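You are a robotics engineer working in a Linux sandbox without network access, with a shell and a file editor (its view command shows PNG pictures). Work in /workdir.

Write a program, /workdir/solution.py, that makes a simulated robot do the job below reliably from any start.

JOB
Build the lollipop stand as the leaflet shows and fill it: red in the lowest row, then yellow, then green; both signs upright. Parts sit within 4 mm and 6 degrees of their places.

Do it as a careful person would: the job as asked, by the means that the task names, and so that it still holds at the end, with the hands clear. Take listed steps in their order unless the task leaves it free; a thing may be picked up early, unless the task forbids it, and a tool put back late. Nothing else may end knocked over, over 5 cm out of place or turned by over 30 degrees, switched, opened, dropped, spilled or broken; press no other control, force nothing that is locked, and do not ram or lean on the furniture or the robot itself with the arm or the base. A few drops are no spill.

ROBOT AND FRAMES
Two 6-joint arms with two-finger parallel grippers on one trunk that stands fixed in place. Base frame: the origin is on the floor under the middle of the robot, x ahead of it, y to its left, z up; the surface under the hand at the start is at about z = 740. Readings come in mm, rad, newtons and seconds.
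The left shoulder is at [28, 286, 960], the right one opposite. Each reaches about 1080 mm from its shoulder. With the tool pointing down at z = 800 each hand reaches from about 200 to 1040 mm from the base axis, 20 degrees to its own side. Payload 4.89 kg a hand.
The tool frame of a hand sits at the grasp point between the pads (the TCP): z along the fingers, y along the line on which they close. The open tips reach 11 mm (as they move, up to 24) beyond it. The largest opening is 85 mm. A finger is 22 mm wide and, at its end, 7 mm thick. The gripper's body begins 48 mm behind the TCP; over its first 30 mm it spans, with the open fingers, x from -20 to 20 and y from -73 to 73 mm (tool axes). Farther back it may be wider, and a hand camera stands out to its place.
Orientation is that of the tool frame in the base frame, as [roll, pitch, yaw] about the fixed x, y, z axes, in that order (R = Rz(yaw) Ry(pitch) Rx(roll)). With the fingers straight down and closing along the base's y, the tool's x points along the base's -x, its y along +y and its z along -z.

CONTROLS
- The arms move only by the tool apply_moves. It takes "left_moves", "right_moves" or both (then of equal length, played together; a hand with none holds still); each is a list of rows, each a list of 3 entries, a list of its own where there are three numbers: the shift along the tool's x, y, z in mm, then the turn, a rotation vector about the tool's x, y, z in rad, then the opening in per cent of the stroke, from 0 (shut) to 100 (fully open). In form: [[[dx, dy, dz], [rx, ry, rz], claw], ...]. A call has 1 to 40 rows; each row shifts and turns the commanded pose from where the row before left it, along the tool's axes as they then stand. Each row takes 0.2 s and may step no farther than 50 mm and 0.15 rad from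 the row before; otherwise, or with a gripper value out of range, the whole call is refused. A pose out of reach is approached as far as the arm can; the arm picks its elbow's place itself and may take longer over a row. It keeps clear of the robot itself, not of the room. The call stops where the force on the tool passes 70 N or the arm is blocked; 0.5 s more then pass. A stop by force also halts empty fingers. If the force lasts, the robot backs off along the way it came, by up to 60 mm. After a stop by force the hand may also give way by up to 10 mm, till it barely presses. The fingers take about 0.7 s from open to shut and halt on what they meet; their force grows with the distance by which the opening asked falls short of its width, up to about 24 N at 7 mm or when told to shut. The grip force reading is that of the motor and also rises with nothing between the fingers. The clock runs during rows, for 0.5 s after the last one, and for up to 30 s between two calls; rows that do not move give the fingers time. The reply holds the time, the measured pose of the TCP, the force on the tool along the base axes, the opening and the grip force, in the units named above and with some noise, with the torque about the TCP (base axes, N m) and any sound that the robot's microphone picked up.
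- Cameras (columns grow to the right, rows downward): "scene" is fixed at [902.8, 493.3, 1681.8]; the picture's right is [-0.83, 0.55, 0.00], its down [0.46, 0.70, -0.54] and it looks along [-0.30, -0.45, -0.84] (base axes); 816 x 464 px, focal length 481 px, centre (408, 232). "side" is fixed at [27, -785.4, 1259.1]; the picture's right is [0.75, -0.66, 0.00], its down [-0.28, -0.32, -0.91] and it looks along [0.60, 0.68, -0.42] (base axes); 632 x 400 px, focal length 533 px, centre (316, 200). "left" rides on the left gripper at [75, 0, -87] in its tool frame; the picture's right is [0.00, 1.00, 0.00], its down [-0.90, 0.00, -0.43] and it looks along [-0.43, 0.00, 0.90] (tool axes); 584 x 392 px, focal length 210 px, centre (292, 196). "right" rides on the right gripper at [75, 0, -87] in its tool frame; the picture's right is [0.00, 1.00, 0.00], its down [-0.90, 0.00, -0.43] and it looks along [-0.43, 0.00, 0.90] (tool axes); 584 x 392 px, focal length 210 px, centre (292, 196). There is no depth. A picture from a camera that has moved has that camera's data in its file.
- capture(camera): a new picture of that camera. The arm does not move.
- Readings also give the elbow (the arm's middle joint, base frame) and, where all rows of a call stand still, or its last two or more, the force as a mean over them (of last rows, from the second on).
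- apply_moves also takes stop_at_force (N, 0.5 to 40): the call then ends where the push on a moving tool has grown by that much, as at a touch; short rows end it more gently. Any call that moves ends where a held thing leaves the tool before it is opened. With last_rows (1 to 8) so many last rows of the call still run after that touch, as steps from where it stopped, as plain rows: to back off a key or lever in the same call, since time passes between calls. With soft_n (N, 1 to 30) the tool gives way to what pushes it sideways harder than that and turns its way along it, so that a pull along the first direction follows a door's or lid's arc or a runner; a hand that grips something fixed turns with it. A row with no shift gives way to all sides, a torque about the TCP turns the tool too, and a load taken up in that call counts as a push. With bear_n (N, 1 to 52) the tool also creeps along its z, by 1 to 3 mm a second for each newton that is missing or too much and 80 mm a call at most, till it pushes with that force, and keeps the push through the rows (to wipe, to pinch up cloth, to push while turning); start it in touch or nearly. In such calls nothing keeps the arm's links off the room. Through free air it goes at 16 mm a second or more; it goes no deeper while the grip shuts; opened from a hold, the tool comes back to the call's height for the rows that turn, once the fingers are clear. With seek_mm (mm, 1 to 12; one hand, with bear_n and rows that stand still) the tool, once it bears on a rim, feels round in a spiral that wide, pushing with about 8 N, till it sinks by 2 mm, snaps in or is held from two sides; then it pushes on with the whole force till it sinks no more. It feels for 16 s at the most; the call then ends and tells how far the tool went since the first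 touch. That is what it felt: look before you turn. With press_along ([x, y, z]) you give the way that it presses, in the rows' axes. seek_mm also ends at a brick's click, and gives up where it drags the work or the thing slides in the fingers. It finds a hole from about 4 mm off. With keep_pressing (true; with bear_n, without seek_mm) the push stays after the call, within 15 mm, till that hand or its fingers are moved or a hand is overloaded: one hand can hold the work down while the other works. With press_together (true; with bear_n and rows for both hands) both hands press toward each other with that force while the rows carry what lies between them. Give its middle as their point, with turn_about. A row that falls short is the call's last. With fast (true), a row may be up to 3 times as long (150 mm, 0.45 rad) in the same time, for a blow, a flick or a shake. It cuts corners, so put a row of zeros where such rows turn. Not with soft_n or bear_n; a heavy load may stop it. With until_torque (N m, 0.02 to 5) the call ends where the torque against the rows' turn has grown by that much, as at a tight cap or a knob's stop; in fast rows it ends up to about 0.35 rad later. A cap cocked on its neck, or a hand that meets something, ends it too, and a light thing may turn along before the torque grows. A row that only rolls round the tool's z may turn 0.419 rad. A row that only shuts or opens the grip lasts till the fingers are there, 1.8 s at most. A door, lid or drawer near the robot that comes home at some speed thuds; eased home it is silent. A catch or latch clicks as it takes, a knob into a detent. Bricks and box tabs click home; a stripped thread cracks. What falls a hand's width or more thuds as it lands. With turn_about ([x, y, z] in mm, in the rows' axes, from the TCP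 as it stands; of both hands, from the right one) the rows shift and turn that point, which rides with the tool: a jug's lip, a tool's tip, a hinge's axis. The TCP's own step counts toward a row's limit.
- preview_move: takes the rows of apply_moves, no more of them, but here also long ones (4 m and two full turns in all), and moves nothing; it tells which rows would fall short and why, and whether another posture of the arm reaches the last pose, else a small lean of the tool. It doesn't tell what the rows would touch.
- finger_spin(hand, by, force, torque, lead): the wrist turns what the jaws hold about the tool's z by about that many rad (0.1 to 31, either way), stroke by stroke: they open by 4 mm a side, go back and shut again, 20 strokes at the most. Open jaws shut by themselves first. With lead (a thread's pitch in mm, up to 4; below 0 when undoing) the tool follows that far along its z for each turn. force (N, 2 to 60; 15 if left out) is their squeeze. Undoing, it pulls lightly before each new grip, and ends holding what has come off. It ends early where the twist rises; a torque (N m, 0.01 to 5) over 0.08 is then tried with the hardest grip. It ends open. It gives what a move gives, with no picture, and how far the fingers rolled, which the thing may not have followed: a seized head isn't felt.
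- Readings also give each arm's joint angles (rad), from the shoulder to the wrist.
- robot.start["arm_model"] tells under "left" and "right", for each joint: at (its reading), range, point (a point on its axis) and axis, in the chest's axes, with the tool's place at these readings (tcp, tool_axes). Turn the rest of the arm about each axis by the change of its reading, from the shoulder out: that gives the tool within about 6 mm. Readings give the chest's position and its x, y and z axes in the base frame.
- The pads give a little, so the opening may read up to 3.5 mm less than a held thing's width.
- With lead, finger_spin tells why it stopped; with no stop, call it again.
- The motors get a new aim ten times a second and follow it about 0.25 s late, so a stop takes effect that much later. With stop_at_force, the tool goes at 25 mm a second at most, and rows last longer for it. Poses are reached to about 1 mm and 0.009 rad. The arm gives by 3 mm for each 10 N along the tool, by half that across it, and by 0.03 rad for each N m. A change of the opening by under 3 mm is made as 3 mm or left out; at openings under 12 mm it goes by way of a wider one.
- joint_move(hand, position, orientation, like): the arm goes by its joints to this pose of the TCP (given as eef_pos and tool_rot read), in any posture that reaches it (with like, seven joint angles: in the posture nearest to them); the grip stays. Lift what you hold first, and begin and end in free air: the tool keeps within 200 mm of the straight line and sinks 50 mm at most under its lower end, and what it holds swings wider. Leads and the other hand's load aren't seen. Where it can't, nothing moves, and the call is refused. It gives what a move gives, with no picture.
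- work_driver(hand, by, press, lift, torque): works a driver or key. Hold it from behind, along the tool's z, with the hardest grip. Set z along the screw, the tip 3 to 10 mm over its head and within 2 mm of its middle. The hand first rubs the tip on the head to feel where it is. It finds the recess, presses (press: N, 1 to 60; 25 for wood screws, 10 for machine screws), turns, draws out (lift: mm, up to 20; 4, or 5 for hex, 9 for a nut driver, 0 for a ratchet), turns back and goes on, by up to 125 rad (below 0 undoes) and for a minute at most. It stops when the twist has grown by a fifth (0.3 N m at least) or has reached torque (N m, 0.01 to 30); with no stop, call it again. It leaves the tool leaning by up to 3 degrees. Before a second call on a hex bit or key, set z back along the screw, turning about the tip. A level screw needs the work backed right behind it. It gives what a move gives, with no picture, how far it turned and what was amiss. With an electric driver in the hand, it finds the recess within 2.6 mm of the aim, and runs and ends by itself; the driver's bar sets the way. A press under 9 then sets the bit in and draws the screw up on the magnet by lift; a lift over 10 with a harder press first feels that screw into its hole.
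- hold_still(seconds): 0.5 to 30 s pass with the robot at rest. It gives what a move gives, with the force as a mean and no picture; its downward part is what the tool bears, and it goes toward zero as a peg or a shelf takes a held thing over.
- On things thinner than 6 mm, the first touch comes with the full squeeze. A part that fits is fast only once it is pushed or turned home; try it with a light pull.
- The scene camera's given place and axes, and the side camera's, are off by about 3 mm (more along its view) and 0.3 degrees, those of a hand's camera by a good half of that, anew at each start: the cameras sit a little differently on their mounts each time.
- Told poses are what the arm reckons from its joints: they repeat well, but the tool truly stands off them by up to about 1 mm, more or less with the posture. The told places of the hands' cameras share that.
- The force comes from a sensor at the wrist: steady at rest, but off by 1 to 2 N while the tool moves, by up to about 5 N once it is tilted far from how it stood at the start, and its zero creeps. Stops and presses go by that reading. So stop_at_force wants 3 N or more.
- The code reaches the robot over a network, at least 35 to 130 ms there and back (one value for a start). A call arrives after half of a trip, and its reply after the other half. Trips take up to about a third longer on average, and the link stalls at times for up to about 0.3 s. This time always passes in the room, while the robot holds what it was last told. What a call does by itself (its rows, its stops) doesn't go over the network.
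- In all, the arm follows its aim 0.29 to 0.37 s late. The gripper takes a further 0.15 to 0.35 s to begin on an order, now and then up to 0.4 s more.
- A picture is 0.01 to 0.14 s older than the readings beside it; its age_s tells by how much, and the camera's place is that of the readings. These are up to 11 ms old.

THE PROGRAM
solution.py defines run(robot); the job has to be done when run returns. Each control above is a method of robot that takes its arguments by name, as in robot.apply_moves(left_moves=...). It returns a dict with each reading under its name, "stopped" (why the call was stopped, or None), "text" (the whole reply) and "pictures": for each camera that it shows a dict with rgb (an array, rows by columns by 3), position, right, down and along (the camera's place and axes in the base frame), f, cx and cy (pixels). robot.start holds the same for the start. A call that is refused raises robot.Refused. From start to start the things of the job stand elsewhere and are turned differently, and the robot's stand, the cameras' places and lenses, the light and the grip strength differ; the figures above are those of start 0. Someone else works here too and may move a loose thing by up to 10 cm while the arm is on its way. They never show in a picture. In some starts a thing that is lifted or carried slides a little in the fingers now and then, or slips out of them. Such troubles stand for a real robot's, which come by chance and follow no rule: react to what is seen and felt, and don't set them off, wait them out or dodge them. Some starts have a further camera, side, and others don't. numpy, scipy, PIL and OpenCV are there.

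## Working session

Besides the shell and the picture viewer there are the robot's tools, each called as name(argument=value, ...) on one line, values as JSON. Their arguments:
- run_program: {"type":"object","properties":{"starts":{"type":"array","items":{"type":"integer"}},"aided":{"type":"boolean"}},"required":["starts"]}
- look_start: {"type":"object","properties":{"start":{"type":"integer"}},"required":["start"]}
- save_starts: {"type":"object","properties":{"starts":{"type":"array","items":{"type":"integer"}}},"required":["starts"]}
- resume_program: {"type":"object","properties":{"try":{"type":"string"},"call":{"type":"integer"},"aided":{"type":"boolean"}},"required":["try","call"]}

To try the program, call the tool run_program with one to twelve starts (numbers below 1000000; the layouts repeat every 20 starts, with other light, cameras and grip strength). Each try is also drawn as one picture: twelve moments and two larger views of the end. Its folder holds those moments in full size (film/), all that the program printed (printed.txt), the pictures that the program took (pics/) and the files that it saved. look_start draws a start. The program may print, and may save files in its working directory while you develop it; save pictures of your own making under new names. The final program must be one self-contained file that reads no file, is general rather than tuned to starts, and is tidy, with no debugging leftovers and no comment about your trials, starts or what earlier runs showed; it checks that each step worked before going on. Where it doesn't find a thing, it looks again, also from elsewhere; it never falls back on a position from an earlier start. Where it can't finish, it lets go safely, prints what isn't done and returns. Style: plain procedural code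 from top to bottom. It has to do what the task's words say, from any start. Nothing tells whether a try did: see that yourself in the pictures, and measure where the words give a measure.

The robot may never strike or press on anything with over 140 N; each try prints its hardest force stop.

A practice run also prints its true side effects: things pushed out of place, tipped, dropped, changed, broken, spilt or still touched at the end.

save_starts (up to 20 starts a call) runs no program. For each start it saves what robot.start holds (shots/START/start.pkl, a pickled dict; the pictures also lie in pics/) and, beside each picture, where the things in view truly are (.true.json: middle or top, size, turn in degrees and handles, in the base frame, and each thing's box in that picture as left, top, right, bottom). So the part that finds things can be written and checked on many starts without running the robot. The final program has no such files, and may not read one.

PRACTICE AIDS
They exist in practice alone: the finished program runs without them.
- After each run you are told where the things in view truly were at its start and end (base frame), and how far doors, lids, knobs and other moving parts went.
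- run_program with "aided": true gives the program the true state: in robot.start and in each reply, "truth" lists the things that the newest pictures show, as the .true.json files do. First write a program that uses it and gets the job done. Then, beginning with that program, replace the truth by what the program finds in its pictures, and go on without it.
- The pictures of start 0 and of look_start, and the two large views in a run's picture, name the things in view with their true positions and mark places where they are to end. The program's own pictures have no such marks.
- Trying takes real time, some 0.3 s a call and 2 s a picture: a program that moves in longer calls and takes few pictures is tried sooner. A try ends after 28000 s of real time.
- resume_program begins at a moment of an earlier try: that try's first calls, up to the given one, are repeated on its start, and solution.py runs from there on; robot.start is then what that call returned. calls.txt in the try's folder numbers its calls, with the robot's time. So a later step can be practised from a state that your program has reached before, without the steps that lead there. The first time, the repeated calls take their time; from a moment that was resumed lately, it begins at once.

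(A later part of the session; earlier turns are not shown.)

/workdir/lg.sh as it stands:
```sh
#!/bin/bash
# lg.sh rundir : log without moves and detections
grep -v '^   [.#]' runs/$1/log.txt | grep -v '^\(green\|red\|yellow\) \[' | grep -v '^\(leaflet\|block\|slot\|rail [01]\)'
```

```bash
cd /workdir; cat p5.py
```

```text
# ---------------------------------------------------------------- choosing a grasp
# A grasp is (cost, the tool's frame in the thing's frame, opening before it, width held).

STAND_OFF = 70.0
RISE = {"cheek": 50, "plate": 50, "rail": 50, "sign": 68, "green": 45, "yellow": 45, "red": 45}
MOUTH = {"cheek": 12, "plate": 12, "rail": 13, "sign": 30}
# For dragging a part: how wide the fingers stand, and where they press.
PRESS = {"cheek": (45, [(-28, 0, 42), (0, 0, 20)]), "plate": (40, [(0, 0, 21)]),
         "rail": (85, [(x, 0, 12) for x in (0, 60, -60)]), "sign": (85, [(x, 0, 47) for x in (0, 55, -55)])}


def face_grasps(kind):
    """Grasps from above on a part's faces; deep ones near its centre of mass cost least."""
    width, middle, heights, offsets, openings = {
        "cheek": (6, -21, (54, 58, 62, 66, 70), (0,), (20, 15)), "plate": (4, 0, (25, 30), (0, 18, -18), (20, 14)),
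        "rail": (24, 0, (12.5, 16, 20), (0, 20, -20, 46, -46), (40, 32)), "sign": (4, 0, (48, 56, 64, 72, 76, 80), (0,), (20, 14)),
    }[kind]
    return [(0.25 * (z - heights[0]) + 0.06 * abs(offset) + 0.04 * abs(tilt) + 0.15 * (openings[0] - opening),
             shift(middle + offset, 0, z) @ turn("z", flip) @ turn("y", tilt) @ DOWN @ shift(z=-14), opening, width)
            for z in heights for offset in offsets for tilt in (0, 15, -15, 25, -25, 45, -45) for flip in (0, 180) for opening in openings]


def rim_grasps(kind, tilts):
    """Grasps on a flat part's faces from anywhere around its rim, tilted from above by any of some angles."""
    (x0, _, _), (x1, half, z1) = np.min(SHAPES[kind], (0, 1)), np.max(SHAPES[kind], (0, 1))
    spots = [(x, 0, z) for x in np.linspace(x0 + 11, x1 - 11, int(x1 / 14)) for z in np.linspace(14, z1 - 14, int(z1 / 19))]
    spots = [spot for spot in spots if any((spot >= piece[0]).all() and (spot <= piece[7]).all() for piece in SHAPES[kind])]
    centre = np.mean(spots, 0)
    grasps = [(7 + 0.07 * np.linalg.norm(spot - centre) + 0.01 * abs(tilt), shift(*spot) @ turn("z", flip) @ turn("y", tilt) @ DOWN @ shift(z=-14), 20, 2 * half)
              for spot in spots for tilt in tilts for flip in (0, 180)]
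    rooms = nearness(placed(np.array([grasp[1] for grasp in grasps]), hand_solids(20)), boxed(SHAPES[kind]))
    return [grasp for grasp, room in zip(grasps, rooms) if room > 4]


def edge_grasps(kind, slants):
    """Grasps on the side edges of a part that lies on its face, with the hand slanted toward the part's top."""
    spans = {"cheek": ((0, -41, 82, 62), (2, -62, 125, 20)), "plate": ((0, 0, 33, 80),)}.get(kind, ())
    grasps = []
    for (cost, x, z, width), face, slant, flip, depth in itertools.product(spans, (1, -1), slants, (90, -90), (6, 0.5)):
        G = turn("x", face * (slant - 90)) @ turn("z", flip) @ DOWN
        corner = min(carry(G, [(a, 0, tip_reach(width)) for a in (-11, 11)]), key=lambda point: face * point[1] - 0.01 * point[2])
        grasps.append((6 + cost + 0.05 * abs(slant) - 0.2 * depth, shift(*([x, -face * depth, z] - corner)) @ G, min(width + 12, 85), width))
    return grasps


def by_edges(way):
    return abs(way["grasp"][0, 1]) > 0.9 and kind_of(way["name"]) in PAINT


def placing_grasps(name):
    """Grasps from which a thing can be put in its place; a lollipop's are on the ball, slanted from its stick."""
    kind = kind_of(name)
    if kind not in COLOURS:
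        reach = {"cheek": 60, "sign": 100}.get(kind) if name in fallen else None
        return face_grasps(kind) + edge_grasps(kind, (20, 32, 45)) + (rim_grasps(kind, range(-reach, reach + 1, 20)) if reach else [])
    return [(0.06 * abs(slant - 43) + 2.0 * bool(flip) + 0.15 * (40 - opening),
             turn("z", roll) @ turn("y", -slant) @ shift(3, 0, -16) @ turn("z", flip), opening, 25)
            for slant in (31, 41, 51, 61) for roll in range(0, 360, 15) for flip in (0, 180) for opening in (40, 33)]


def moving_grasps(name):
    """All grasps by which a thing can be taken as it lies."""
    kind, T = kind_of(name), things[name]
    if kind in PAINT:
        return edge_grasps(kind, (0, 20, -20, 40, -40)) + rim_grasps(kind, range(-180, 180, 20))
    if kind == "rail":
        return [(0.03 * abs(x) + 0.04 * abs(tilt) + 0.15 * (40 - opening), turned(name, "x", rail_roll(name)) @ shift(x, 0, 17)
                 @ turn("z", flip) @ turn("y", tilt) @ DOWN @ shift(z=-24), opening, 24.5)
                for x in range(-75, 76, 15) for tilt in (0, 20, -20) for flip in (0, 180) for opening in (40, 32)]
    leans = [(0, 0)] + list(itertools.product((18, 36), range(0, 360, 45)))
    grasps = [(0.02 * lean + 0.4 * (depth - 16) + 0.15 * (40 - opening), inverse(T) @ shift(*T[:3, 3]) @ turn("z", toward)
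               @ turn("y", lean) @ turn("z", roll) @ DOWN @ shift(z=-depth), opening, 25)
              for lean, toward in leans for roll in range(0, 360, 20) for depth in (16, 22, 26) for opening in (40, 32)]
    return grasps + [(1.5 + 0.05 * (along - 38) + 0.15 * (20 - opening), shift(z=along) @ turn("z", roll) @ turn("y", -slant)
                      @ shift(z=-21) @ turn("z", flip), opening, 4)
                     for along in (38, 50, 60) for slant in (81, 100) for roll in range(-30, 31, 15) for flip in (0, 180) for opening in (20, 13)]


def rail_roll(name):
    """The quarter turns about its length that a rail lacks to be upright."""
    return max((0, 90, -90, 180), key=lambda roll: (things[name] @ turn("x", roll))[2, 2])


def release_opening(width):
    return float(np.clip(width + 8, 14, 85))


def room_at(side, poses, opening, width, obstacles, own=()):
    """The least clearance of a hand that comes to each pose open and leaves it upward shut, or the other way round."""
    poses = np.array(poses)
    room = np.where(clearance(side, poses, width, table_top) > 0.3, 99.0, -99.0)
    steps = [(poses @ shift(z=-back), opening, obstacles + list(own)) for back in (0, 12, 25, 45, STAND_OFF)]
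    for moved, gap, solids in steps + [(shift(z=up) @ poses, width, obstacles) for up in (0, 25, 68)]:
        room[room > 0] = np.minimum(room[room > 0], clearance(side, moved[room > 0], gap, solids))
    return room


def rated_grasps(name, grasps, sides, world):
    """The grasps that are free, as (merit, side, grasp), the best first."""
    T, rated = world[name], []
    for side, sizes in itertools.product(sides, {grasp[2:] for grasp in grasps}):
        group = [grasp for grasp in grasps if grasp[2:] == sizes and (T @ grasp[1])[2, 2] < (0.2 if name == "sign" else -0.35)]
        if group:
            rooms = room_at(side, [T @ grasp[1] for grasp in group], *sizes, surroundings(side, name, world), solids_of(name, T))
            for room, grasp in zip(rooms, group):
                if room > 1:
                    tool = T @ grasp[1]
                    failures = sum(sum(apart(tool, snag)) < 25 for snag in snags)
                    rated.append((min(room, 7) - grasp[0] - 3 * abs(tool[2, 1]) - 0.5 * sides.index(side) - 3 * failures, side, grasp))
    return sorted(rated, key=lambda entry: -entry[0])


def plan(name, grasps, targets, sides=None, world=None, rated=None):
    """The best way to bring a thing to one of the targets, or None."""
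    world, best = world or things, None
    rise = shift(z=RISE[kind_of(name)])
    for merit, side, (_, G, opening, width) in (rated or rated_grasps(name, grasps, sides or by_reach(world[name][:3, 3]), world))[:200 if name in fallen else 60]:
        if best and merit <= best["merit"]:
            break
        obstacles, ends = surroundings(side, name, world), [target @ G for target in targets]
        rooms = room_at(side, ends, release_opening(width), width, obstacles)
        merits = np.where(rooms > 1.5, merit - np.maximum(4 - rooms, 0) - np.linspace(0, 2, len(targets)) * (len(targets) > 2), -99)
        for k in np.argsort(-merits)[:3]:
            if rooms[k] < 1.5 or best and merits[k] <= best["merit"]:
                break
            if route(side, rise @ world[name] @ G, rise @ ends[k], width, table_top + obstacles, load_of(name, G)):
                best = {"name": name, "side": side, "grasp": G, "opening": opening, "width": width, "target": targets[k], "merit": merits[k]}
    return best


def best_plan(names, targets):
    plans = [plan(name, placing_grasps(name), targets) for name in names]
    return max((way for way in plans if way), key=lambda way: way["merit"], default=None)


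def spare_places(name, world, tipping):
    """Free places where a thing could be laid on the table, the nearest first.

    A rail that is not upright is set on its edge, so that it tips a quarter turn toward upright;
    a flat part that is held by its faces is set on its edge, so that it tips over flat.
    """
    kind, margin = kind_of(name), 100 if tipping else 45
    if kind in COLOURS:
        rests, yaws = [pointing((0, 0, BALL), (np.sqrt(STICK ** 2 - (BALL - STICK_RADIUS) ** 2), 0, STICK_RADIUS - BALL))], (0, 40, -40, 80, -80)
    else:
        rolls = ((30, -30, 150, -150) if tipping else (90, -90)) if kind in PAINT else (52 * np.sign(rail_roll(name)) - rail_roll(name),)
        rests, yaws = [turn("x", roll) @ shift(*-middle_of(name)) for roll in rolls], range(0, 360, 30)
        rests = [shift(z=-np.min(pieces_of(name, rest), (0, 1))[2]) @ rest for rest in rests]
    spots = itertools.product(np.arange(420, things["leaflet"][0, 3] - 90, 40), np.arange(things["block"][1, 3] - 200, 400, 40))
    places = np.array([lying(x, y, yaw) @ rest for x, y in spots for yaw in yaws for rest in rests])
    places = places[nearness(placed(places, solids_of(name, np.eye(4))), surroundings("left", name, {**things, **world}), 120) > margin]
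    far = np.linalg.norm(places[:, :3, 3] - things[name][:3, 3], axis=1)
    return places[np.argsort(far + np.random.default_rng(len(snags)).uniform(0, 150, len(far)))]


def aside_plan(name, targets, world):
    """A way to lay a thing down where, in a world, it can be taken to one of the targets; or None."""
    kind, ways = kind_of(name), []
    rated = rated_grasps(name, moving_grasps(name), by_reach(things[name][:3, 3]), things)
    tipping = bool(rated) and kind in PAINT and rated[0][2][3] < 10
    for place in spare_places(name, world, tipping)[:60] if rated else ():
        later = {"merit": 7} if kind == "rail" or tipping else plan(name, placing_grasps(name), targets, world={**world, name: place})
        rolls = range(0, 360, 10) if kind in COLOURS else (0,)
        way = later and plan(name, None, [shift(z=1) @ place @ turn("z", roll) for roll in rolls], rated=rated[:20 + len(ways) * 10])
        if way:
            ways.append((way["merit"] + later["merit"], way))
            if len(ways) > 7 or later["merit"] > 6 and way["merit"] > rated[0][0] - 2:
                break
    return max(ways, key=lambda entry: entry[0], default=(0, None))[1]


# ---------------------------------------------------------------- taking and putting down

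def last_look(robot, side, name):
    """Makes sure from the stand-off that a rail or a lollipop still lies where it was seen."""
    if kind_of(name) in COLOURS:
        T, wrapper, stick = fit_lollipop([take_picture(robot, side)], kind_of(name), things[name], (3, 3, 0, 1.5, 1.5))
        LOG("pre", round(wrapper, 2), round(stick, 2), six(inverse(things[name]) @ T), off(name, T))  # dbg
        if wrapper < 0.7 or apart(T, things[name])[0] > 7:
            raise Setback("it is not where it was seen")
        things[name] = T
    elif kind_of(name) == "rail" and things[name][2, 2] > 0.9:
        if fit_dots([take_picture(robot, side)], RAIL_HOLES, things[name], "blue", 6, 2 * FLAT, 5)[1] < 2:
            raise Setback("it is not where it was seen")


def take(robot, way):
    """Goes to a thing, grips it and lifts it clear."""
    side, name = way["side"], way["name"]
    LOG("way", side, name, round(way["merit"], 1), six(way["grasp"]), way["opening"], things[name][:3, 3])  # dbg
    hand = hands[side]
    snags.append(things[name] @ way["grasp"])
    go(robot, side, snags[-1] @ shift(z=-STAND_OFF), way["opening"])
    last_look(robot, side, name)
    goal = things[name] @ way["grasp"]
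    hand.update(width=way["width"], engaged=True)
    stop = slide(robot, side, goal @ shift(z=-45), stop_at_force=8) or slide(robot, side, goal, 8, stop_at_force=8)
    if stop and apart(hand["pose"], goal)[0] > 4:
        raise Setback("the fingers met something on their way")
    if by_edges(way):
        advance = tip_reach(way["width"]) - tip_reach(way["opening"])
        lower(robot, side, shift(z=-5 - advance) @ goal, 4, 1)
        slide(robot, side, hand["pose"] @ shift(z=-advance - 0.3))
    if abs(grip(robot, side, 0) - way["width"]) > 2.5:
        raise Setback("the fingers did not close on it")
    snags.pop()
    grasp = way["grasp"] @ shift(*(carry(inverse(goal), hand["pose"][:3, 3]) * [1, 0, 1]))
    hand.update(holds=name, grasp=grasp, taken_from=things[name])
    if name in racked:
        racked.remove(name)
    if slide(robot, side, shift(z=RISE[kind_of(name)]) @ hand["pose"], 8):
        raise Setback("it did not come free")


def bring(robot, side, target):
    """Carries the held thing to a place above a target."""
    go(robot, side, shift(z=RISE[kind_of(hands[side]["holds"])]) @ target @ hands[side]["grasp"])


def lower(robot, side, goal, force=6, step=3):
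    """Goes down to a pose, or until something is touched; returns the height that is left."""
    slide(robot, side, goal, step, stop_at_force=force)
    return hands[side]["pose"][2, 3] - goal[2, 3]


def let_go(robot, side):
    """Opens the fingers and draws the hand back."""
    hand = hands[side]
    hand.update(holds=None, engaged=False)
    grip(robot, side, release_opening(max(hand["width"], hand["gap"] - 2)))
    slide(robot, side, hand["pose"] @ shift(z=-STAND_OFF), 12)


def put_down(robot, side, target):
    bring(robot, side, target)
    lower(robot, side, shift(z=-2) @ target @ hands[side]["grasp"], 4)
    let_go(robot, side)


def move_aside(robot, names, targets, world):
    """Lays one of the things down anew, so that it can be taken to one of the targets; returns its name, or None."""
    way = next(filter(None, (aside_plan(name, targets, world) for name in names)), None)
    if way:
        take(robot, way)
        put_down(robot, way["side"], way["target"])
        if kind_of(way["name"]) in COLOURS:
            things[way["name"]] = pointing(way["target"][:3, 3] - UP, way["target"][:3, 2])
    return way and way["name"]


def drag_path(name):
    """Shifts by which a thing can slide to open table; the sign goes on until its top juts over the table's edge.

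    What leans or lies on something is only drawn off it, without a turn.
    """
    T, edge = things[name], corners_of(table_top[0])[0, 1]
    corners = np.vstack(pieces_of(name, T))
    own = lying(*carry(T, middle_of(name))[:2], heading(T[:3, 2] + 0.1 * T[:3, 1]))
    flat = kind_of(name) not in PAINT or corners[:, 2].max() < TABLE + 14
    local = carry(inverse(own), corners)
< truncated lines 262-396 >
...(-69, 70, 3) for sag in range(-4, 31, 2)])
    things[name] = pivots[np.argmax(cover_scores(past_things(views, name), kind_of(name), pivots, 300))]
    held, play = inverse(hand["pose"]) @ things[name], 1.0 * (hand["width"] > 10)
    sights = [(uncovered(view, name), pieces_of(name, held), PAINT[kind_of(name)]) for view in views]
    tool, share, _ = fit_outline(sights, hand["pose"], (4, 1, 4, play, 3, play), WIDE)
    LOG("peer", len(views), round(share, 2), six(hand["grasp"] @ held), six(hand["grasp"] @ inverse(hand["pose"]) @ tool @ held), off(name, tool @ held))  # dbg
    if share < 0.5:
        raise Setback("it is not seen in the fingers")
    hand["grasp"] = inverse(tool @ held) @ hand["pose"]
    check_base(views)


def see_held_rail(robot, side):
    """Sees how a rail lies in the fingers."""
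    hand, view = hands[side], take_picture(robot, side)
    held, rings = fit_dots([view], RAIL_HOLES, view["tool"] @ inverse(hand["grasp"]), "blue", 6, (4, 0.3, 5, 0.2, 3, 0.3), 10)
    LOG("held", rings, six(hand["grasp"] @ inverse(view["tool"]) @ held), off("rail", held))  # dbg
    hand["grasp"] = inverse(held) @ view["tool"]


def across_cheeks(seat):
    """A seat that spans the cheeks, moved to where the cheeks really stand."""
    points = [carry(seats[name], carry(inverse(nominal), seat[:3, 3] + [0, nominal[1, 3], 0]))
              for name, nominal in zip(sorted((n for n in seats if kind_of(n) == "cheek"), key=lambda n: seats[n][1, 3]), SEATS["cheek"])]
    return lying(*np.mean(points, 0)[:2], heading(points[1] - points[0]), seat[2, 3])


def sits(name, seat):
    """Whether a part is in a seat on the base, either way round."""
    middle = shift(*middle_of(name))
    errors = [apart(things[name] @ middle, things["base"] @ seat @ turn("z", flip) @ middle) for flip in (0, 180)]
    return any(distance < 3.3 and angle < (4 if name == "plate" else 2.5) for distance, angle in errors)


def feel_in(robot, side, seat, tries):
    """Lowers the held part into its seat, at small offsets where it does not go straight in; returns whether it went in."""
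    hand, kind = hands[side], kind_of(hands[side]["holds"])
    mouth, weight = MOUTH[kind], 1.1 if kind == "cheek" else 0.7
    offsets = sorted(itertools.product((0, -1.2, 1.2, -2.4, 2.4), (0, 1.1, -1.1, 2.2, -2.2)), key=lambda o: np.hypot(o[0], weight * o[1]))
    over = things["base"] @ seat @ hand["grasp"]
    slide(robot, side, shift(z=RISE[kind] - 3) @ over)
    if slide(robot, side, shift(z=mouth + 8) @ over, 2, stop_at_force=4):
        tries = 0
    for offset in offsets[:tries]:
        goal = things["base"] @ seat @ shift(*offset) @ hand["grasp"]
        slide(robot, side, shift(z=max(mouth + 3, hand["pose"][2, 3] - goal[2, 3] - 3 * (offset == (0, 0)))) @ goal)
        left = lower(robot, side, shift(z=-3) @ goal, 4, 1) - 3
        LOG("left", offset, round(left, 1), (inverse(things["base"] @ seat) @ things[hand["holds"]])[:2, 3])  # dbg
        for _ in range(2):
            if 3 < left < mouth - 1:
                left = lower(robot, side, shift(z=-3 - left) @ hand["pose"], 4, 1) - 3
                LOG("left", "(more)", round(left, 1), (inverse(things["base"] @ seat) @ things[hand["holds"]])[:2, 3])  # dbg
        if left < (3 if kind == "rail" else 8):
            return True
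        slide(robot, side, shift(z=3) @ hand["pose"])
    slide(robot, side, shift(z=RISE[kind]) @ over, 8)
    return False


def insert_part(robot, way):
    """Brings the held part to its seat and lets go of it there."""
    side, kind, seat = way["side"], kind_of(way["name"]), inverse(things["base"]) @ way["target"]
    askew = hands[side]["taken_from"][2, 2] < 0.98 or abs(way["grasp"][0, 3]) > 45
    for attempt in range(int(askew), 3):
        bring(robot, side, things["base"] @ seat)
        if kind == "rail":
            see_held_rail(robot, side)
        elif attempt:
            see_held(robot, side)
            bring(robot, side, things["base"] @ seat)
        else:
            check_base([take_picture(robot, side)])
        if feel_in(robot, side, seat, 15 if attempt else 7):
            return let_go(robot, side)
    raise Setback("it does not go in")


def fit_in(robot, kind, seat):
    """One attempt at putting a loose part of a kind in a seat."""
    def targets():
        return [things["base"] @ seat @ turn("z", flip) for flip in ((0,) if kind == "cheek" else (0, 180))]

    name = next((name for name in loose(kind) if sits(name, seat)), None)
    if name is None:
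        for _ in range(12):
            names = [name for name in loose(kind) if name in fallen] or sorted(loose(kind))[:1 if kind == "cheek" else 3]
            way = best_plan([name for name in names if kind != "rail" or rail_roll(name) == 0], targets())
            if way or not names:
                break
            make_ready(robot, names[0], targets())
        if way is None:
            raise Setback("no grasp is free")
        name, side = way["name"], way["side"]
        check_base(look(robot, side, carry(things["base"], seat[:3, 3] * [0, 0, 0.5]), heading(things["base"][:3, 0]) + np.array([0, 120, 240]), 20, 280))
        measure(robot, side, name)
        way = plan(name, placing_grasps(name), targets(), [side])
        if way is None:
            raise Setback("no grasp is free")
        take(robot, way)
        insert_part(robot, way)
        things[name] = way["target"]
    else:
        side = by_reach(things[name][:3, 3])[0]
    check_base(measure(robot, side, name))
    LOG("sits", six(inverse(things["base"] @ seat) @ things[name]))  # dbg
    if not sits(name, seat):
        raise Setback("it does not sit right")
    seats[name] = inverse(things["base"]) @ things[name]


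# ---------------------------------------------------------------- filling the stand

def hole_seats():
    """For the lollipop of each hole, by its name: how it stands on the base. The top row comes first."""
    rails = [seat if seat[1, 0] > 0 else seat @ turn("z", 180) for name, seat in seats.items() if kind_of(name) == "rail"]
    return {f"{colour} lollipop {n + 1}": shift(*carry(rail, hole + UP * (STICK - HOLE_DEPTH))) @ turn("z", 180) @ DOWN
            for colour, rail in zip(COLOURS, sorted(rails or SEATS["rail"], key=lambda seat: -seat[2, 3])) for n, hole in enumerate(RAIL_HOLES)}


def stances(hole_name):
    """How a lollipop may be held over its hole: best from the front of the stand."""
    return [things["base"] @ hole_seats()[hole_name] @ turn("z", swing) for swing in sorted(range(-165, 181, 15), key=abs)]


def clear_site(robot):
    """Moves away the lollipops that the stand, once built, would hem in."""
    for colour in COLOURS:
        built = {f"cheek seat {n}": seat for n, seat in enumerate(SEATS["cheek"])} | {f"rail seat {n}": seat for n, seat in enumerate(SEATS["rail"])}
        built |= {name: seat for name, seat in hole_seats().items() if COLOURS.index(kind_of(name)) < COLOURS.index(colour)}
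        for name in loose(colour):
            later = {other: T for other, T in things.items() if kind_of(other) not in ("cheek", "rail")}
            later |= {other: things["base"] @ seat for other, seat in built.items()}
            if np.linalg.norm(things[name][:3, 3] - things["base"][:3, 3]) < 260:
                grasps = placing_grasps(name) + moving_grasps(name)
                now, then = (max([entry[0] for entry in rated_grasps(name, grasps, SIDES, world)], default=-20) for world in (things, later))
                LOG("site", name, things[name][:3, 3], round(now, 1), round(then, 1))  # dbg
                if then < min(4, now - 1):
                    move_aside(robot, [name], stances(colour + " lollipop 2"), later)


def stands(T, hole):
    return np.linalg.norm(T[:2, 3] - hole[:2, 3]) < 12 and abs(T[2, 3] - hole[2, 3]) < 5


def check_holes(robot):
    """Looks at the rows and notes in which holes a lollipop stands; returns the pictures."""
    middle, front = carry(things["base"], (0, 0, 120)), heading(-things["base"][:3, 0])
    views = look(robot, by_reach(middle)[0], middle, front + np.array([-60, 0, 60]), 35, 220)
    for name, seat in hole_seats().items():
        T, wrapper, stick = fit_lollipop(views, kind_of(name), things["base"] @ seat, (3, 3, 3, 0, 0))
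        LOG("hole", name, round(wrapper, 2), round(stick, 2), six(inverse(things["base"] @ seat) @ T), off(name, T))  # dbg
        if wrapper > 0.6 and stands(T, things["base"] @ seat):
            things[name], seats[name] = T, inverse(things["base"]) @ T
        elif name in seats:
            del things[name], seats[name]
    return views


def see_held_lollipop(robot, side):
    """Sees how a lollipop lies in the fingers."""
    hand, view = hands[side], take_picture(robot, side)
    colour, swings = kind_of(hand["holds"]), np.array(list(itertools.product(range(-20, 21, 2), repeat=2)))
    frames = np.array([view["tool"] @ inverse(hand["grasp"]) @ turn("x", a) @ turn("y", b) for a, b in swings])
    scores = stick_scores([view], colour, frames[0, :3, 3], frames[:, :3, 2]) - 0.01 * np.linalg.norm(swings, axis=1)
    held, wrapper, stick = fit_across_sight(view, colour, frames[np.argmax(scores)], 6)
    LOG("held", round(wrapper, 2), round(stick, 2), swings[np.argmax(scores)], six(hand["grasp"] @ inverse(view["tool"]) @ held), off(colour, held))  # dbg
    if wrapper < 0.7:
        raise Setback("it is not seen in the fingers")
    if stick > 0.5:
        hand["grasp"] = inverse(held) @ view["tool"]


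def see_stick_and_holes(robot, side):
    """Notes from over a hole how the held lollipop's stick has swung, and where the rings of the holes are."""
    hand, view = hands[side], take_picture(robot, side)
    held = fit_stick_sideways(view, view["tool"] @ inverse(hand["grasp"]))
    LOG("swing", six(hand["grasp"] @ inverse(view["tool"]) @ held), off(hand["holds"], held))  # dbg
    hand["grasp"] = inverse(held) @ view["tool"]
    dots = np.vstack([carry(seats[name], RAIL_HOLES) for name in seats if kind_of(name) == "rail"])
    hiding = others(*(name for name in things if kind_of(name) not in COLOURS))
    base, rings = fit_dots([without(view, hiding, 1)], dots, things["base"], "blue", 6, 2 * FLAT)
    LOG("rings", rings, six(inverse(things["base"]) @ base))  # dbg
    if rings:
        set_base(base)
    else:
        check_base([view])


def plant(robot, way):
    """Stands the held lollipop in its hole."""
    side, hand, seat = way["side"], hands[way["side"]], inverse(things["base"]) @ way["target"]
    offsets = [(0, 0)] + [(radius, angle) for radius, step in ((2.2, 90), (4.2, 60), (6.5, 180)) for angle in range(0, 360, step)]
    see_held_lollipop(robot, side)
    bring(robot, side, way["target"])
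    for tries in (5, len(offsets)):
        slide(robot, side, shift(z=HOLE_DEPTH + 11) @ things["base"] @ seat @ hand["grasp"], 4, stop_at_force=5)
        see_stick_and_holes(robot, side)
        for radius, angle in offsets[:tries]:
            goal = things["base"] @ seat @ turn("z", angle) @ shift(radius) @ turn("z", -angle) @ hand["grasp"]
            slide(robot, side, shift(z=HOLE_DEPTH + 7) @ goal)
            left = lower(robot, side, shift(z=1.5) @ goal, 7)
            LOG("left", radius, angle, round(left, 1))  # dbg
            if left < 7:
                let_go(robot, side)
                things[way["name"]] = things["base"] @ seat
                return
            slide(robot, side, shift(z=10) @ hand["pose"])
    raise Setback("the stick does not find the hole")


def fill_hole(robot, hole_name):
    """One attempt at standing a loose lollipop in a hole, unless one is there."""
    if hole_name in seats:
        return
    colour = kind_of(hole_name)
    way = best_plan(loose(colour), stances(hole_name))
    if way is None or way["merit"] < 1.5 and not snags:
        move_aside(robot, [way["name"]] if way else loose(colour), stances(hole_name), things)
        way = best_plan(loose(colour), stances(hole_name))
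    if way is None:
        for name in loose(colour)[:1]:
            drag(robot, name)
        raise Setback("no grasp is free")
    take(robot, way)
    plant(robot, way)
    T, wrapper, stick = fit_across_sight(take_picture(robot, way["side"]), colour, things[way["name"]], 0)
    LOG("stands", round(wrapper, 2), round(stick, 2), six(inverse(things[way["name"]]) @ T), off(colour, T))  # dbg
    if wrapper < 0.55 or not stands(T, things[way["name"]]):
        raise Setback("it does not stand in its hole")
    del things[way["name"]]
    things[hole_name], seats[hole_name] = T, inverse(things["base"]) @ T


# ---------------------------------------------------------------- the job

def persist(robot, what, kind, step, *arguments):
    """Does a step; after a setback it frees the hands, looks again and tries anew."""
    LOG("=====", what)  # dbg
    snags.clear()
    for attempt in range(8):
        try:
            if attempt:
                find_again(robot, kind, attempt)
            return step(robot, *arguments)
        except Setback as trouble:
            print(f"{what}: {trouble}")
            LOG("!!!!!", what, trouble)  # dbg
            recover(robot)
    raise Setback(what)


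def fill_rows(robot):
    """Fills the empty holes until a look at the rows shows a lollipop in each."""
    for _ in range(3):
        for name in hole_seats():
            persist(robot, name, kind_of(name), fill_hole, name)
        persist(robot, "the check of the rows", None, check_holes)
        if all(name in seats for name in hole_seats()):
            return
    raise Setback("filling the rows")


def run(robot):
    for side in SIDES:
        hands[side] = {"opening": 85.0, "holds": None, "engaged": False, "width": 0.0}
    note(robot.start)
    for side, hand in hands.items():
        hand["mount"] = inverse(hand["pose"]) @ camera_frame(robot.start["pictures"][side])
    try:
        for attempt in range(4):
            try:
                learn_table(robot, attempt)
                break
            except Setback as trouble:
                print(f"looking over the table: {trouble}")
                recover(robot)
        else:
            raise Setback("finding the parts")
        persist(robot, "clearing the site", None, clear_site)
        for seat in SEATS["cheek"]:
            persist(robot, "a cheek", "cheek", fit_in, "cheek", seat)
        persist(robot, "the price plate", "plate", fit_in, "plate", SEATS["plate"][0])
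        for seat in SEATS["rail"]:
            persist(robot, "a rail", "rail", fit_in, "rail", across_cheeks(seat))
        fill_rows(robot)
        persist(robot, "the sign", "sign", fit_in, "sign", across_cheeks(SEATS["sign"][0]))
        fill_rows(robot)
        print("The stand is built and filled.")
    except Setback as trouble:
        print(f"Not done: {trouble}, and the steps after it.")
    for side in SIDES:
        try:
            go(robot, side, REST[side], 85)
        except Setback as trouble:
            print(f"The {side} arm is not at rest: {trouble}")
```

```bash
cd /workdir; sed -n 255,400p p5.py
```

```text
    What leans or lies on something is only drawn off it, without a turn.
    """
    T, edge = things[name], corners_of(table_top[0])[0, 1]
    corners = np.vstack(pieces_of(name, T))
    own = lying(*carry(T, middle_of(name))[:2], heading(T[:3, 2] + 0.1 * T[:3, 1]))
    flat = kind_of(name) not in PAINT or corners[:, 2].max() < TABLE + 14
    local = carry(inverse(own), corners)
    footprint = boxed([carry(own, box(*np.ravel([local.min(0)[:2], local.max(0)[:2]], "F"), -300, 300))])
    x, y, yaw = np.meshgrid(np.arange(max(275, things["block"][0, 3] - 440), things["leaflet"][0, 3] + 150, 25), edge + np.arange(-8, 1150, 25),
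                            np.arange(0, 360, 10) if flat else [heading(own[:3, 0])], indexing="ij")
    cells = np.array([lying(*cell) for cell in zip(x.flat, y.flat, yaw.flat)])
    obstacles = [s for other, at in things.items() if other != name for s in solids_of(other, at)]
    room = nearness(placed(cells @ inverse(own), footprint), obstacles).reshape(x.shape)
    cramped = np.hypot(x - SHOULDER[0], np.abs(y) + SHOULDER[1]) < 290
    tolls = (0.06 * (30 - np.maximum(room, 0))) ** 4 + 3 * np.maximum(-room, 0) + 5 * (y < edge + 60) + 50 * cramped + 1e4 * ((y < edge) | (x == x.min()))
    if not flat:
        goals = (room > 29) & (y > edge + 120) & (np.hypot(x - own[0, 3], y - own[1, 3]) > 70)
    elif name == "sign":
        goals = (y > edge) & (y < edge + 20) & (yaw == 270) & (x > 380) & (x < things["block"][0, 3] - 120)
    else:
        room = nearness(placed(cells[::36], [solid(np.eye(4), (0, 0, 200))]), obstacles, 300).reshape(x.shape[:2] + (1,))
        goals = (room > np.linalg.norm(np.ptp(SHAPES[kind_of(name)], axis=(0, 1))) / 2 + 45) & (y > edge + 120) & (x > 400)
        goals &= np.hypot(x - own[0, 3], y - own[1, 3]) > 60
    steps = np.array([step for step in itertools.product((-1, 0, 1), repeat=3) if any(step[:2])])
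    lengths, costs = np.linalg.norm(steps, axis=1), np.where(goals, 0, 1e6)
    for _ in range(80):
        costs = np.minimum(costs, np.min([np.roll(costs, step, (0, 1, 2)) + length for step, length in zip(steps, lengths)], 0) + tolls)
    swing = (yaw - heading(own[:3, 0]) + 180) % 360 - 180
    path = [np.unravel_index(np.argmin(np.hypot(x - own[0, 3], y - own[1, 3]) + np.abs(swing) + 1e4 * (y < edge)), x.shape)]
    while 0 < costs[path[-1]] < 1e6:
        near = (path[-1] + steps) % x.shape
        path.append(tuple(near[np.argmin(costs[tuple(near.T)] + lengths)]))
    return [cells.reshape(x.shape + (4, 4))[cell] @ inverse(own) for cell in path[1:] or path]


def drag(robot, name):
    """Presses the finger tips on a thing and slides it some way along its path."""
    T, path = things[name], [np.eye(4)] + drag_path(name)[:16]
    top = np.max(pieces_of(name, T), (0, 1))[2]
    wide, spots = PRESS.get(kind_of(name), (0, [(0, 0, 0)]))
    options = []
    for side, spot, lean, (opening, yaw) in itertools.product(SIDES, spots, (0, 20, -20), [(wide, 90), (wide, 270)] + [(0, yaw) for yaw in range(0, 360, 45)]):
        x, y, z = carry(T, spot)
        start = lying(x, y, heading(T[:3, 0]) + yaw, min(z + 12, top) + 4 * abs(lean) / 20) @ turn("y", lean) @ DOWN @ shift(z=-tip_reach(opening))
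        poses = np.array([shift(z=top - z + 25) @ start] + [step @ start for step in path])
        good = clearance(side, poses, opening, surroundings(side, name)) > 2
        good[1:] &= np.abs(np.diff(posture(side, poses)[0], axis=0)).max(1) < 30
        count = np.argmin(np.append(good, False))
        merit = min(count, 8) + 0.1 * count + 4 * (opening == wide) - 0.1 * spots.index(spot) - 0.03 * abs(lean) - 99 * (count < 3)
        options.append((merit, side, opening, poses[:count]))
    merit, side, opening, poses = max(options, key=lambda option: option[0])
    LOG("drag", name, side, opening, len(poses), len(path), six(path[len(poses) - 2] @ T @ shift(*middle_of(name))))  # dbg
    if merit < 0:
        raise Setback("no grasp is free")
    hand = hands[side]
    go(robot, side, poses[0], opening)
    height = lower(robot, side, shift(z=-25) @ poses[1], 4) - 25
    stroke = [poses[1]] * 6 + [pose for A, B in zip(poses[1:], poses[2:]) for pose in line(A, B, 12 if top < TABLE + 14 else 5)]
    drive(robot, side, [shift(z=height) @ pose for pose in stroke], bear_n=7, press_along=(-hand["pose"][2, :3]).tolist())
    things[name] = path[len(poses) - 2] @ T
    if slide(robot, side, shift(z=60) @ hand["pose"], 12):
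        slide(robot, side, shift(z=45) @ hand["pose"], 12)


def make_ready(robot, name, targets):
    """Lays a thing down anew or drags it, so that it becomes easier to bring to one of the targets."""
    if not move_aside(robot, [name], targets, things):
        drag(robot, name)
    find_again(robot, kind_of(name), 0)


def recover(robot):
    """After a setback: puts back what a hand still holds, and frees the hands."""
    for side, hand in hands.items():
        try:
            if hand["holds"]:
                slide(robot, side, shift(z=25) @ hand["pose"], 8, stop_at_force=15)
                put_down(robot, side, hand["taken_from"])
        except Setback as trouble:
            print(f"It could not be put back: {trouble}")
            if hand["holds"]:
                lower(robot, side, shift(z=TABLE - hand["pose"][2, 3]) @ hand["pose"])
        if hand["engaged"]:
            let_go(robot, side)
        if not route(side, hand["pose"], REST[side], hand["gap"], table_top + surroundings(side)):
            slide(robot, side, shift(z=50) @ hand["pose"], 12, stop_at_force=8)


def find_again(robot, kind, attempt):
    """Looks over the whole table for the base and for the loose things."""
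    views = survey(robot, attempt)
    find_base(views)
    find_block(views)
    find_rack(views)
    if kind in COLOURS:
        views += check_holes(robot)
    fallen.clear()
    if not find_rails(views) and kind == "rail":
        find_fallen(robot, next(f"rail {n}" for n in (1, 2, 3) if f"rail {n}" not in things), views)
    for name in [name for name in IN_RACK if kind_of(name) == kind and name not in seats][:1]:
        find_fallen(robot, name, views)
    for colour in COLOURS:
        if not find_lollipops(robot, views, colour) and colour == kind:
            views += look(robot, SIDES[attempt % 2], carry(things["base"], 30 * UP), range(15 * attempt, 360, 60), 50, 300)
            find_lollipops(robot, views, colour)


# ---------------------------------------------------------------- building the stand

def measure(robot, side, name):
    """Looks at a part from several sides and notes where it really is."""
    middle, along = carry(things[name], middle_of(name)), heading(things[name][:3, 0])
    if kind_of(name) == "rail":
        views = look(robot, side, middle, (along + 90, along - 90), 22, 200)
    else:
        views = look(robot, side, middle, along + np.array([55, 125, 235, 305]), 38, 240)
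    T, seen = fit_part(views, name)
    if not seen:
        raise Setback("it is not where it should be")
    things[name] = T
    return views


def check_base(views):
    """Notes the base's place as the pictures show it."""
    base, share = fit_base(views)
    if share < 0.45:
        raise Setback("the base is not where it was")
    set_base(base)


def see_held(robot, side):
    """Lets the other hand see how a flat part lies in the fingers, and where the base is from there."""
    hand, name = hands[side], hands[side]["holds"]
    middle, along = carry(things[name], middle_of(name)), heading(things[name][:3, 0])
    views = look(robot, OTHER[side], middle, along + np.array([50, 90, 130, 230, 270, 310]), 52, 300)
    go(robot, OTHER[side], REST[OTHER[side]], 85)
    if not views:
        return
    views = [without(view, [corners_of(body) for body in arm_solids(side, hand["pose"], hand["gap"])], 1) for view in views]
    pivots = np.array([shift(z=-sag) @ hand["pose"] @ shift(z=12) @ turn("y", angle) @ shift(z=-12) @ inverse(hand["grasp"])
                       for angle in range(-69, 70, 3) for sag in range(-4, 31, 2)])
    things[name] = pivots[np.argmax(cover_scores(past_things(views, name), kind_of(name), pivots, 300))]
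    held, play = inverse(hand["pose"]) @ things[name], 1.0 * (hand["width"] > 10)
    sights = [(uncovered(view, name), pieces_of(name, held), PAINT[kind_of(name)]) for view in views]
    tool, share, _ = fit_outline(sights, hand["pose"], (4, 1, 4, play, 3, play), WIDE)
```

```bash
cd /workdir; cat p1.py; ./lg.sh 030_start19 | head -90 | cut -c1-170
```

```text
"""Builds the lollipop stand in the leaflet's order and fills it. Lengths in mm, angles in degrees."""
import itertools

import cv2
import numpy as np
from scipy.optimize import least_squares
from scipy.spatial.transform import Rotation

# ---------------------------------------------------------------- frames

TABLE = 740.0
UP = np.array([0.0, 0.0, 1.0])


def unit(v):
    return v / np.linalg.norm(v, axis=-1, keepdims=True)


def frame(position=(0, 0, 0), rotation=np.eye(3)):
    T = np.eye(4)
    T[:3, :3], T[:3, 3] = rotation, position
    return T


def shift(x=0.0, y=0.0, z=0.0):
    return frame((x, y, z))


def turn(axis, degrees):
    i, j = {"x": (1, 2), "y": (2, 0), "z": (0, 1)}[axis]
    c, s = np.cos(np.radians(degrees)), np.sin(np.radians(degrees))
    T = np.eye(4)
    T[i, i], T[i, j], T[j, i], T[j, j] = c, -s, s, c
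    return T


def nudge(six):
    """A frame from three shifts and a rotation vector in degrees."""
    return frame(six[:3], cv2.Rodrigues(np.radians(np.asarray(six[3:], float)))[0])


def inverse(T):
    return frame(-T[:3, :3].T @ T[:3, 3], T[:3, :3].T)


def carry(T, points):
    return np.asarray(points, float) @ T[:3, :3].T + T[:3, 3]


def lying(x, y, yaw, z=TABLE):
    return shift(x, y, z) @ turn("z", yaw)


def pointing(position, direction):
    """A frame with z along a direction and x as nearly upward as it can be."""
    z = unit(np.asarray(direction, float))
    y = unit(np.cross(z, UP + [1e-3, 0, 0]))
    return frame(position, np.array([np.cross(y, z), y, z]).T)


def heading(v):
    return np.degrees(np.arctan2(v[1], v[0]))


def between(a, b):
    return np.degrees(np.arccos(np.clip(np.sum(unit(a) * unit(b), axis=-1), -1, 1)))


def apart(A, B):
    """Distance and angle between two frames."""
    cosine = (np.trace(A[:3, :3].T @ B[:3, :3]) - 1) / 2
    return np.linalg.norm(A[:3, 3] - B[:3, 3]), np.degrees(np.arccos(np.clip(cosine, -1, 1)))


def box(x0, x1, y0, y1, z0, z1):
    """The eight corners of a box; 4, 2 and 1 are the neighbours of corner 0 along x, y and z."""
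    return np.array(list(itertools.product((x0, x1), (y0, y1), (z0, z1))), float)


# Tool pointing down, with its camera on the +x side.
DOWN = turn("x", 180)
DIRECTIONS = np.array([(turn("z", a) @ turn("y", dip))[:3, 0] for dip in range(-39, 90, 3)
                       for a in np.arange(0, 360, 1.5 / np.cos(np.radians(dip)))])

# ---------------------------------------------------------------- the parts
# Each part has its origin under its middle. The base's x runs from front to back; the other parts
# have x along their length (a cheek's toward its low end) and y through their thickness.

SHAPES = {
    "base": [box(-94, 94, -122, 122, 0, 18)],
    "block": [box(-75, 75, -95, 95, 0, 28)],
    "rack": [box(-63, 63, -134, 134, 0, 18)],
    "rail": [box(-118, 118, -12, 12, 0, 25)],
    "plate": [box(-40, 40, -2, 2, 0, 38), box(-37, 37, -2, 2, 0, 42)],
    "sign": [box(-118, 118, -2, 2, 0, 85), box(-113, 113, -2, 2, 0, 90), box(-108, 108, -2, 2, 0, 95)],
    "cheek": [box(a, b, -3, 3, 0, top) for a, b, top in (
        (-72, -64.5, 160), (-59.5, -52, 160), (-72, -52, 140), (-72, -44.6, 85), (-72, -10, 78), (-19.4, -10, 85),
        (-72, -2.6, 61), (-72, 32, 54), (22.6, 32, 61), (-72, 39.4, 37), (-72, 72, 30), (64.6, 72, 37))],
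    # The leaflet, from the middle of its foot, with its prop, the carton beside it and the wall behind it.
    "leaflet": [carry(turn("y", 30), box(0, 6, -212, 212, 0, 308)), box(150, 260, -212, 212, 0, 268),
                box(-5, 260, -640, -212, 0, 125), box(205, 400, -1100, 900, 0, 900)],
}
COLOURS = ("green", "yellow", "red")
SHAPES.update({colour: [box(-11, 11, -11, 11, -12, 12), box(-2, 2, -2, 2, 12, 71)] for colour in COLOURS})
HOLES = (-69.0, -23.0, 23.0, 69.0)
BLOCK_HOLES = np.array([(x, y, 28.0) for x in (-50, 0, 50) for y in HOLES])
RAIL_HOLES = np.array([(x, 0.0, 25.0) for x in HOLES])
BALL, STICK, STICK_RADIUS, HOLE_DEPTH = 12.5, 71.0, 2.0, 17.0
WRAPPER = ((0, 12.0), (6, 8.3), (11, 4.8), (16, 3.3), (20, 4.5))

# Where the parts stand in the rack, and where they belong on the base.
IN_RACK = {
    "cheek 1": lying(-45, 40, 90, 6), "cheek 2": lying(1, 40, 90, 6),
    "plate": lying(-45, -85, 90, 6), "sign": lying(45, 0, 90, 6),
}
SEATS = {
    "cheek": [lying(9, y, 180, 6) for y in (-100, 100)], "plate": [lying(-81, 0, 90, 6)],
    "rail": [lying(x, 0, 90, z) for x, z in ((-43, 31), (-1, 55), (41, 79))], "sign": [lying(71, 0, 90, 136)],
}


def kind_of(name):
    return name.split()[0]


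def middle_of(name):
    corners = np.vstack(SHAPES[kind_of(name)])
    return (corners.min(0) + corners.max(0)) / 2


def turned(name, axis, degrees):
    """A turn of a part about an axis through its middle."""
    return shift(*middle_of(name)) @ turn(axis, degrees) @ shift(*-middle_of(name))


def pieces_of(name, T):
    return [carry(T, piece) for piece in SHAPES[kind_of(name)]]


# ---------------------------------------------------------------- the hand

def tip_reach(gap):
    """How far the finger tips stand beyond the TCP at an opening."""
    return np.sqrt(57.15 ** 2 - (gap / 2 - 4.9) ** 2) - 32.4


def hand_outline(gap):
    """Convex pieces, in the tool frame, that cover the hand as its own camera sees it."""
    face, tip = gap / 2, tip_reach(gap)
    pieces = [box(-21, 21, -42, 42, -80, -47)]
    for side in (-1, 1):
        pad = box(-11, 11, face, face + 12, tip - 38, tip)
        link = np.vstack([box(-15, 15, face - 3, face + 33, tip - 52, tip - 38), box(-20, 20, 5, 72, -80, -60)])
        pieces += [pad * [1, side, 1], link * [1, side, 1]]
    return pieces
base 0.91 [589. 104. 740.   0.   0.  93.]
rack 0.72 [816. 392. 740.   0.   0.   3.]
cal left 1.0 [ 1.4 -0.4  0.8 -0.1  0.   0. ] [589.7 110.3 740.    0.    0.   91. ]
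cal right 1.0 [-0.4 -0.6  0.  -0.1 -0.  -0. ] [589.  110.6 740.    0.    0.   91. ]
edge -331.0 47.64252
===== clearing the site
site green 2 [738.  -96.2 752.5] 7.0 7.0
site green 4 [403.4 165.2 752.5] 7.0 6.6
site yellow 1 [529.5 -30.1 752.5] 7.0 7.0
site yellow 2 [654.4 -40.5 752.5] 7.0 7.0
site yellow 3 [433.3 -67.2 752.5] 7.0 7.0
===== a cheek
base 3 1.0 [0.2 0.9 0.  0.  0.  0. ] truth[ 0.4 -0.9  0. ]t0
fit cheek 1 0.95 [766.2 426.9 747.4   0.2   0.   94.1] truth[ 0.3  0.3 -1.4]t0
way left cheek 1 2.4 [-17.4   0.   79.5 178.5   0.  -23.5] 20 [766.2 426.9 747.4]
DROP at row 3 of 13
!!!!! a cheek it slipped out of the fingers
base 6 0.87 [-0.1 -0.2  0.   0.   0.   0. ] truth[ 0.5 -0.7  0. ]t0
rack 0.73 [816. 396. 740.   0.   0.   3.]
hunt cheek 1 1263 [669.  296.1 746.8 -50.3 -73.7  90.4]
hunt cheek 1 2381 [669.7 296.1 744.7 -50.8 -72.5  91.6] [-0.01, -0.97, 0.22] truth[ 1.3 -0.3  0.3]t75
fit cheek 1 0.93 [669.1 296.4 744.6 -49.5 -71.5  92.2] truth[ 1.2  1.4 -0.2]t75
base 3 0.99 [ 0.1  0.   0.   0.   0.  -0. ] truth[ 0.2 -0.9  0. ]t0
fit cheek 1 0.87 [669.  296.5 744.2 -49.2 -71.4  92.1] truth[ 1.1  1.3 -0.1]t75
way left cheek 1 -0.9 [-41.  -20.6  78.  -83.7 -83.7 -58.6] 74 [669.  296.5 744.2]
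DROP at row 6 of 11
!!!!! a cheek it slipped out of the fingers
base 6 0.89 [-1.3  0.1  0.   0.   0.  -0. ] truth[ 1.5 -1.   0. ]t0
rack 0.76 [816. 388. 740.   0.   0.   3.]
hunt cheek 1 491 [593.8 196.7 766.4 -66.6 -77.   73.3]
hunt cheek 1 1712 [593.2 197.1 765.3 -67.9 -77.1  74.5] [-0.02, -1.0, -0.05] truth[0.4 0.5 0.1]t90
fit cheek 1 0.95 [594.1 197.  762.8 -64.4 -75.2  75.5] truth[1.  2.5 0.8]t90
base 3 1.0 [-0.  -0.2  0.   0.   0.   0. ] truth[ 0.3 -0.7  0. ]t0
fit cheek 1 0.9 [594.2 196.8 762.8 -64.4 -75.3  75.4] truth[1.1 2.5 0.9]t90
way left cheek 1 -2.6 [-41.  -20.6  78.  -83.7 -83.7 -58.6] 74 [594.2 196.8 762.8]
peer 3 0.9 [ 0.  15.6  4.7 12.  -0.  -0. ] [-0.6 13.5  2.2  7.4 -0.2 -1.6] truth[ 0.4  0.1 -1. ]t4
base 3 1.0 [ 0.3 -0.5  0.   0.   0.   0. ] truth[-0.1 -0.2  0. ]t0
left (0, 0) 13.0 [-0.  -0.5]
left (-1.2, 0) 13.3 [-1.1  0.3]
left (1.2, 0) 13.2 [ 0.7 -0.9]
left (0, 1.1) 13.2 [-0.6  1. ]
left (0, -1.1) 13.4 [ 0.6 -1.2]
left (-1.2, 1.1) 13.2 [-1.1  1.5]
left (-1.2, -1.1) 13.3 [-1.5 -1.5]
left (1.2, 1.1) 13.1 [0.8 1.6]
left (1.2, -1.1) 13.2 [ 2.4 -1.5]
left (-2.4, 0) 13.0 [-3.3  0.4]
left (2.4, 0) 13.2 [ 2.8 -0.3]
left (0, 2.2) 13.1 [-0.1  2.1]
left (0, -2.2) 13.2 [ 0.1 -2.3]
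left (-2.4, 1.1) 13.4 [-2.4  0.5]
left (-2.4, -1.1) 13.2 [-1.7 -0.9]
peer 3 0.99 [ 0. -0.  4.  0. -0. -0.] [ 0.7 -1.9  0.5 -1.2 -0.1  0.7] truth[ 0.1 -0.3 -2. ]t3
base 3 1.0 [ 0.1  0.2  0.   0.   0.  -0.1] truth[-0.1 -0.4  0. ]t0
left (0, 0) 13.6 [ 0.1 -0.6]
left (-1.2, 0) 13.4 [-1.7  0.5]
left (1.2, 0) 13.7 [1.6 0.2]
left (0, 1.1) 13.4 [-0.7  1.5]
left (0, -1.1) 13.7 [ 0.5 -1.5]
left (-1.2, 1.1) 13.6 [-0.7  0.6]
left (-1.2, -1.1) 13.6 [-0.7 -1.3]
left (1.2, 1.1) 13.8 [1.  0.5]
left (1.2, -1.1) 13.4 [ 1.1 -0.7]
left (-2.4, 0) 13.8 [-1.5 -0.5]
left (2.4, 0) 13.6 [1.7 0.4]
left (0, 2.2) 12.6 [0.3 2.1]
left (0, -2.2) 13.8 [ 0.5 -2.4]
left (-2.4, 1.1) 13.4 [-2.1  0.9]
left (-2.4, -1.1) 13.6 [-2.5 -1.3]
!!!!! a cheek it does not go in
base 6 0.98 [-1.3  0.4  0.   0.   0.   0.1] truth[ 1.2 -0.8  0. ]t0
rack 0.73 [816. 392. 740.   0.   0.   3.]
hunt cheek 1 829 [597.1 195.8 764.3 -63.9 -75.9  74.2]
hunt cheek 1 1910 [596.3 196.1 765.  -67.5 -76.6  74.6] [-0.01, -1.0, -0.04] truth[0.2 0.8 0.1]t90
fit cheek 1 0.93 [597.1 195.8 762.6 -64.5 -75.   75.1] truth[0.6 2.4 0.8]t90
base 3 0.99 [-0.4  0.6  0.   0.   0.   0.1] truth[ 0.3 -1.   0. ]t0
fit cheek 1 0.91 [597.2 195.7 762.9 -64.9 -75.1  75.2] truth[0.8 2.3 0.9]t90
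way left cheek 1 -2.4 [-41.  -20.6  78.  -83.7 -83.7 -58.6] 74 [597.2 195.7 762.9]
peer 3 0.95 [-0.   7.8  2.9  6.  -0.  -0. ] [-0.7  5.4  1.2  1.9  0.  -1.6] truth[ 0.7  0.2 -1.7]t1
base 3 1.0 [ 0.4 -0.5  0.   0.   0.  -0. ] truth[-0.1 -0.5  0. ]t0
left (0, 0) 13.4 [0.3 0.3]
left (-1.2, 0) 13.7 [-1.  -0.6]
left (1.2, 0) 13.5 [0.8 0.2]
left (0, 1.1) 13.3 [0.5 1.2]
left (0, -1.1) 13.2 [ 0. -1.]
left (-1.2, 1.1) 13.3 [-1.4  0.7]
left (-1.2, -1.1) 13.2 [-1.2 -0.4]
left (1.2, 1.1) 13.5 [1.8 0.7]
left (1.2, -1.1) 13.3 [ 1.2 -1.2]
left (-2.4, 0) 13.3 [-2.4  0.9]
```

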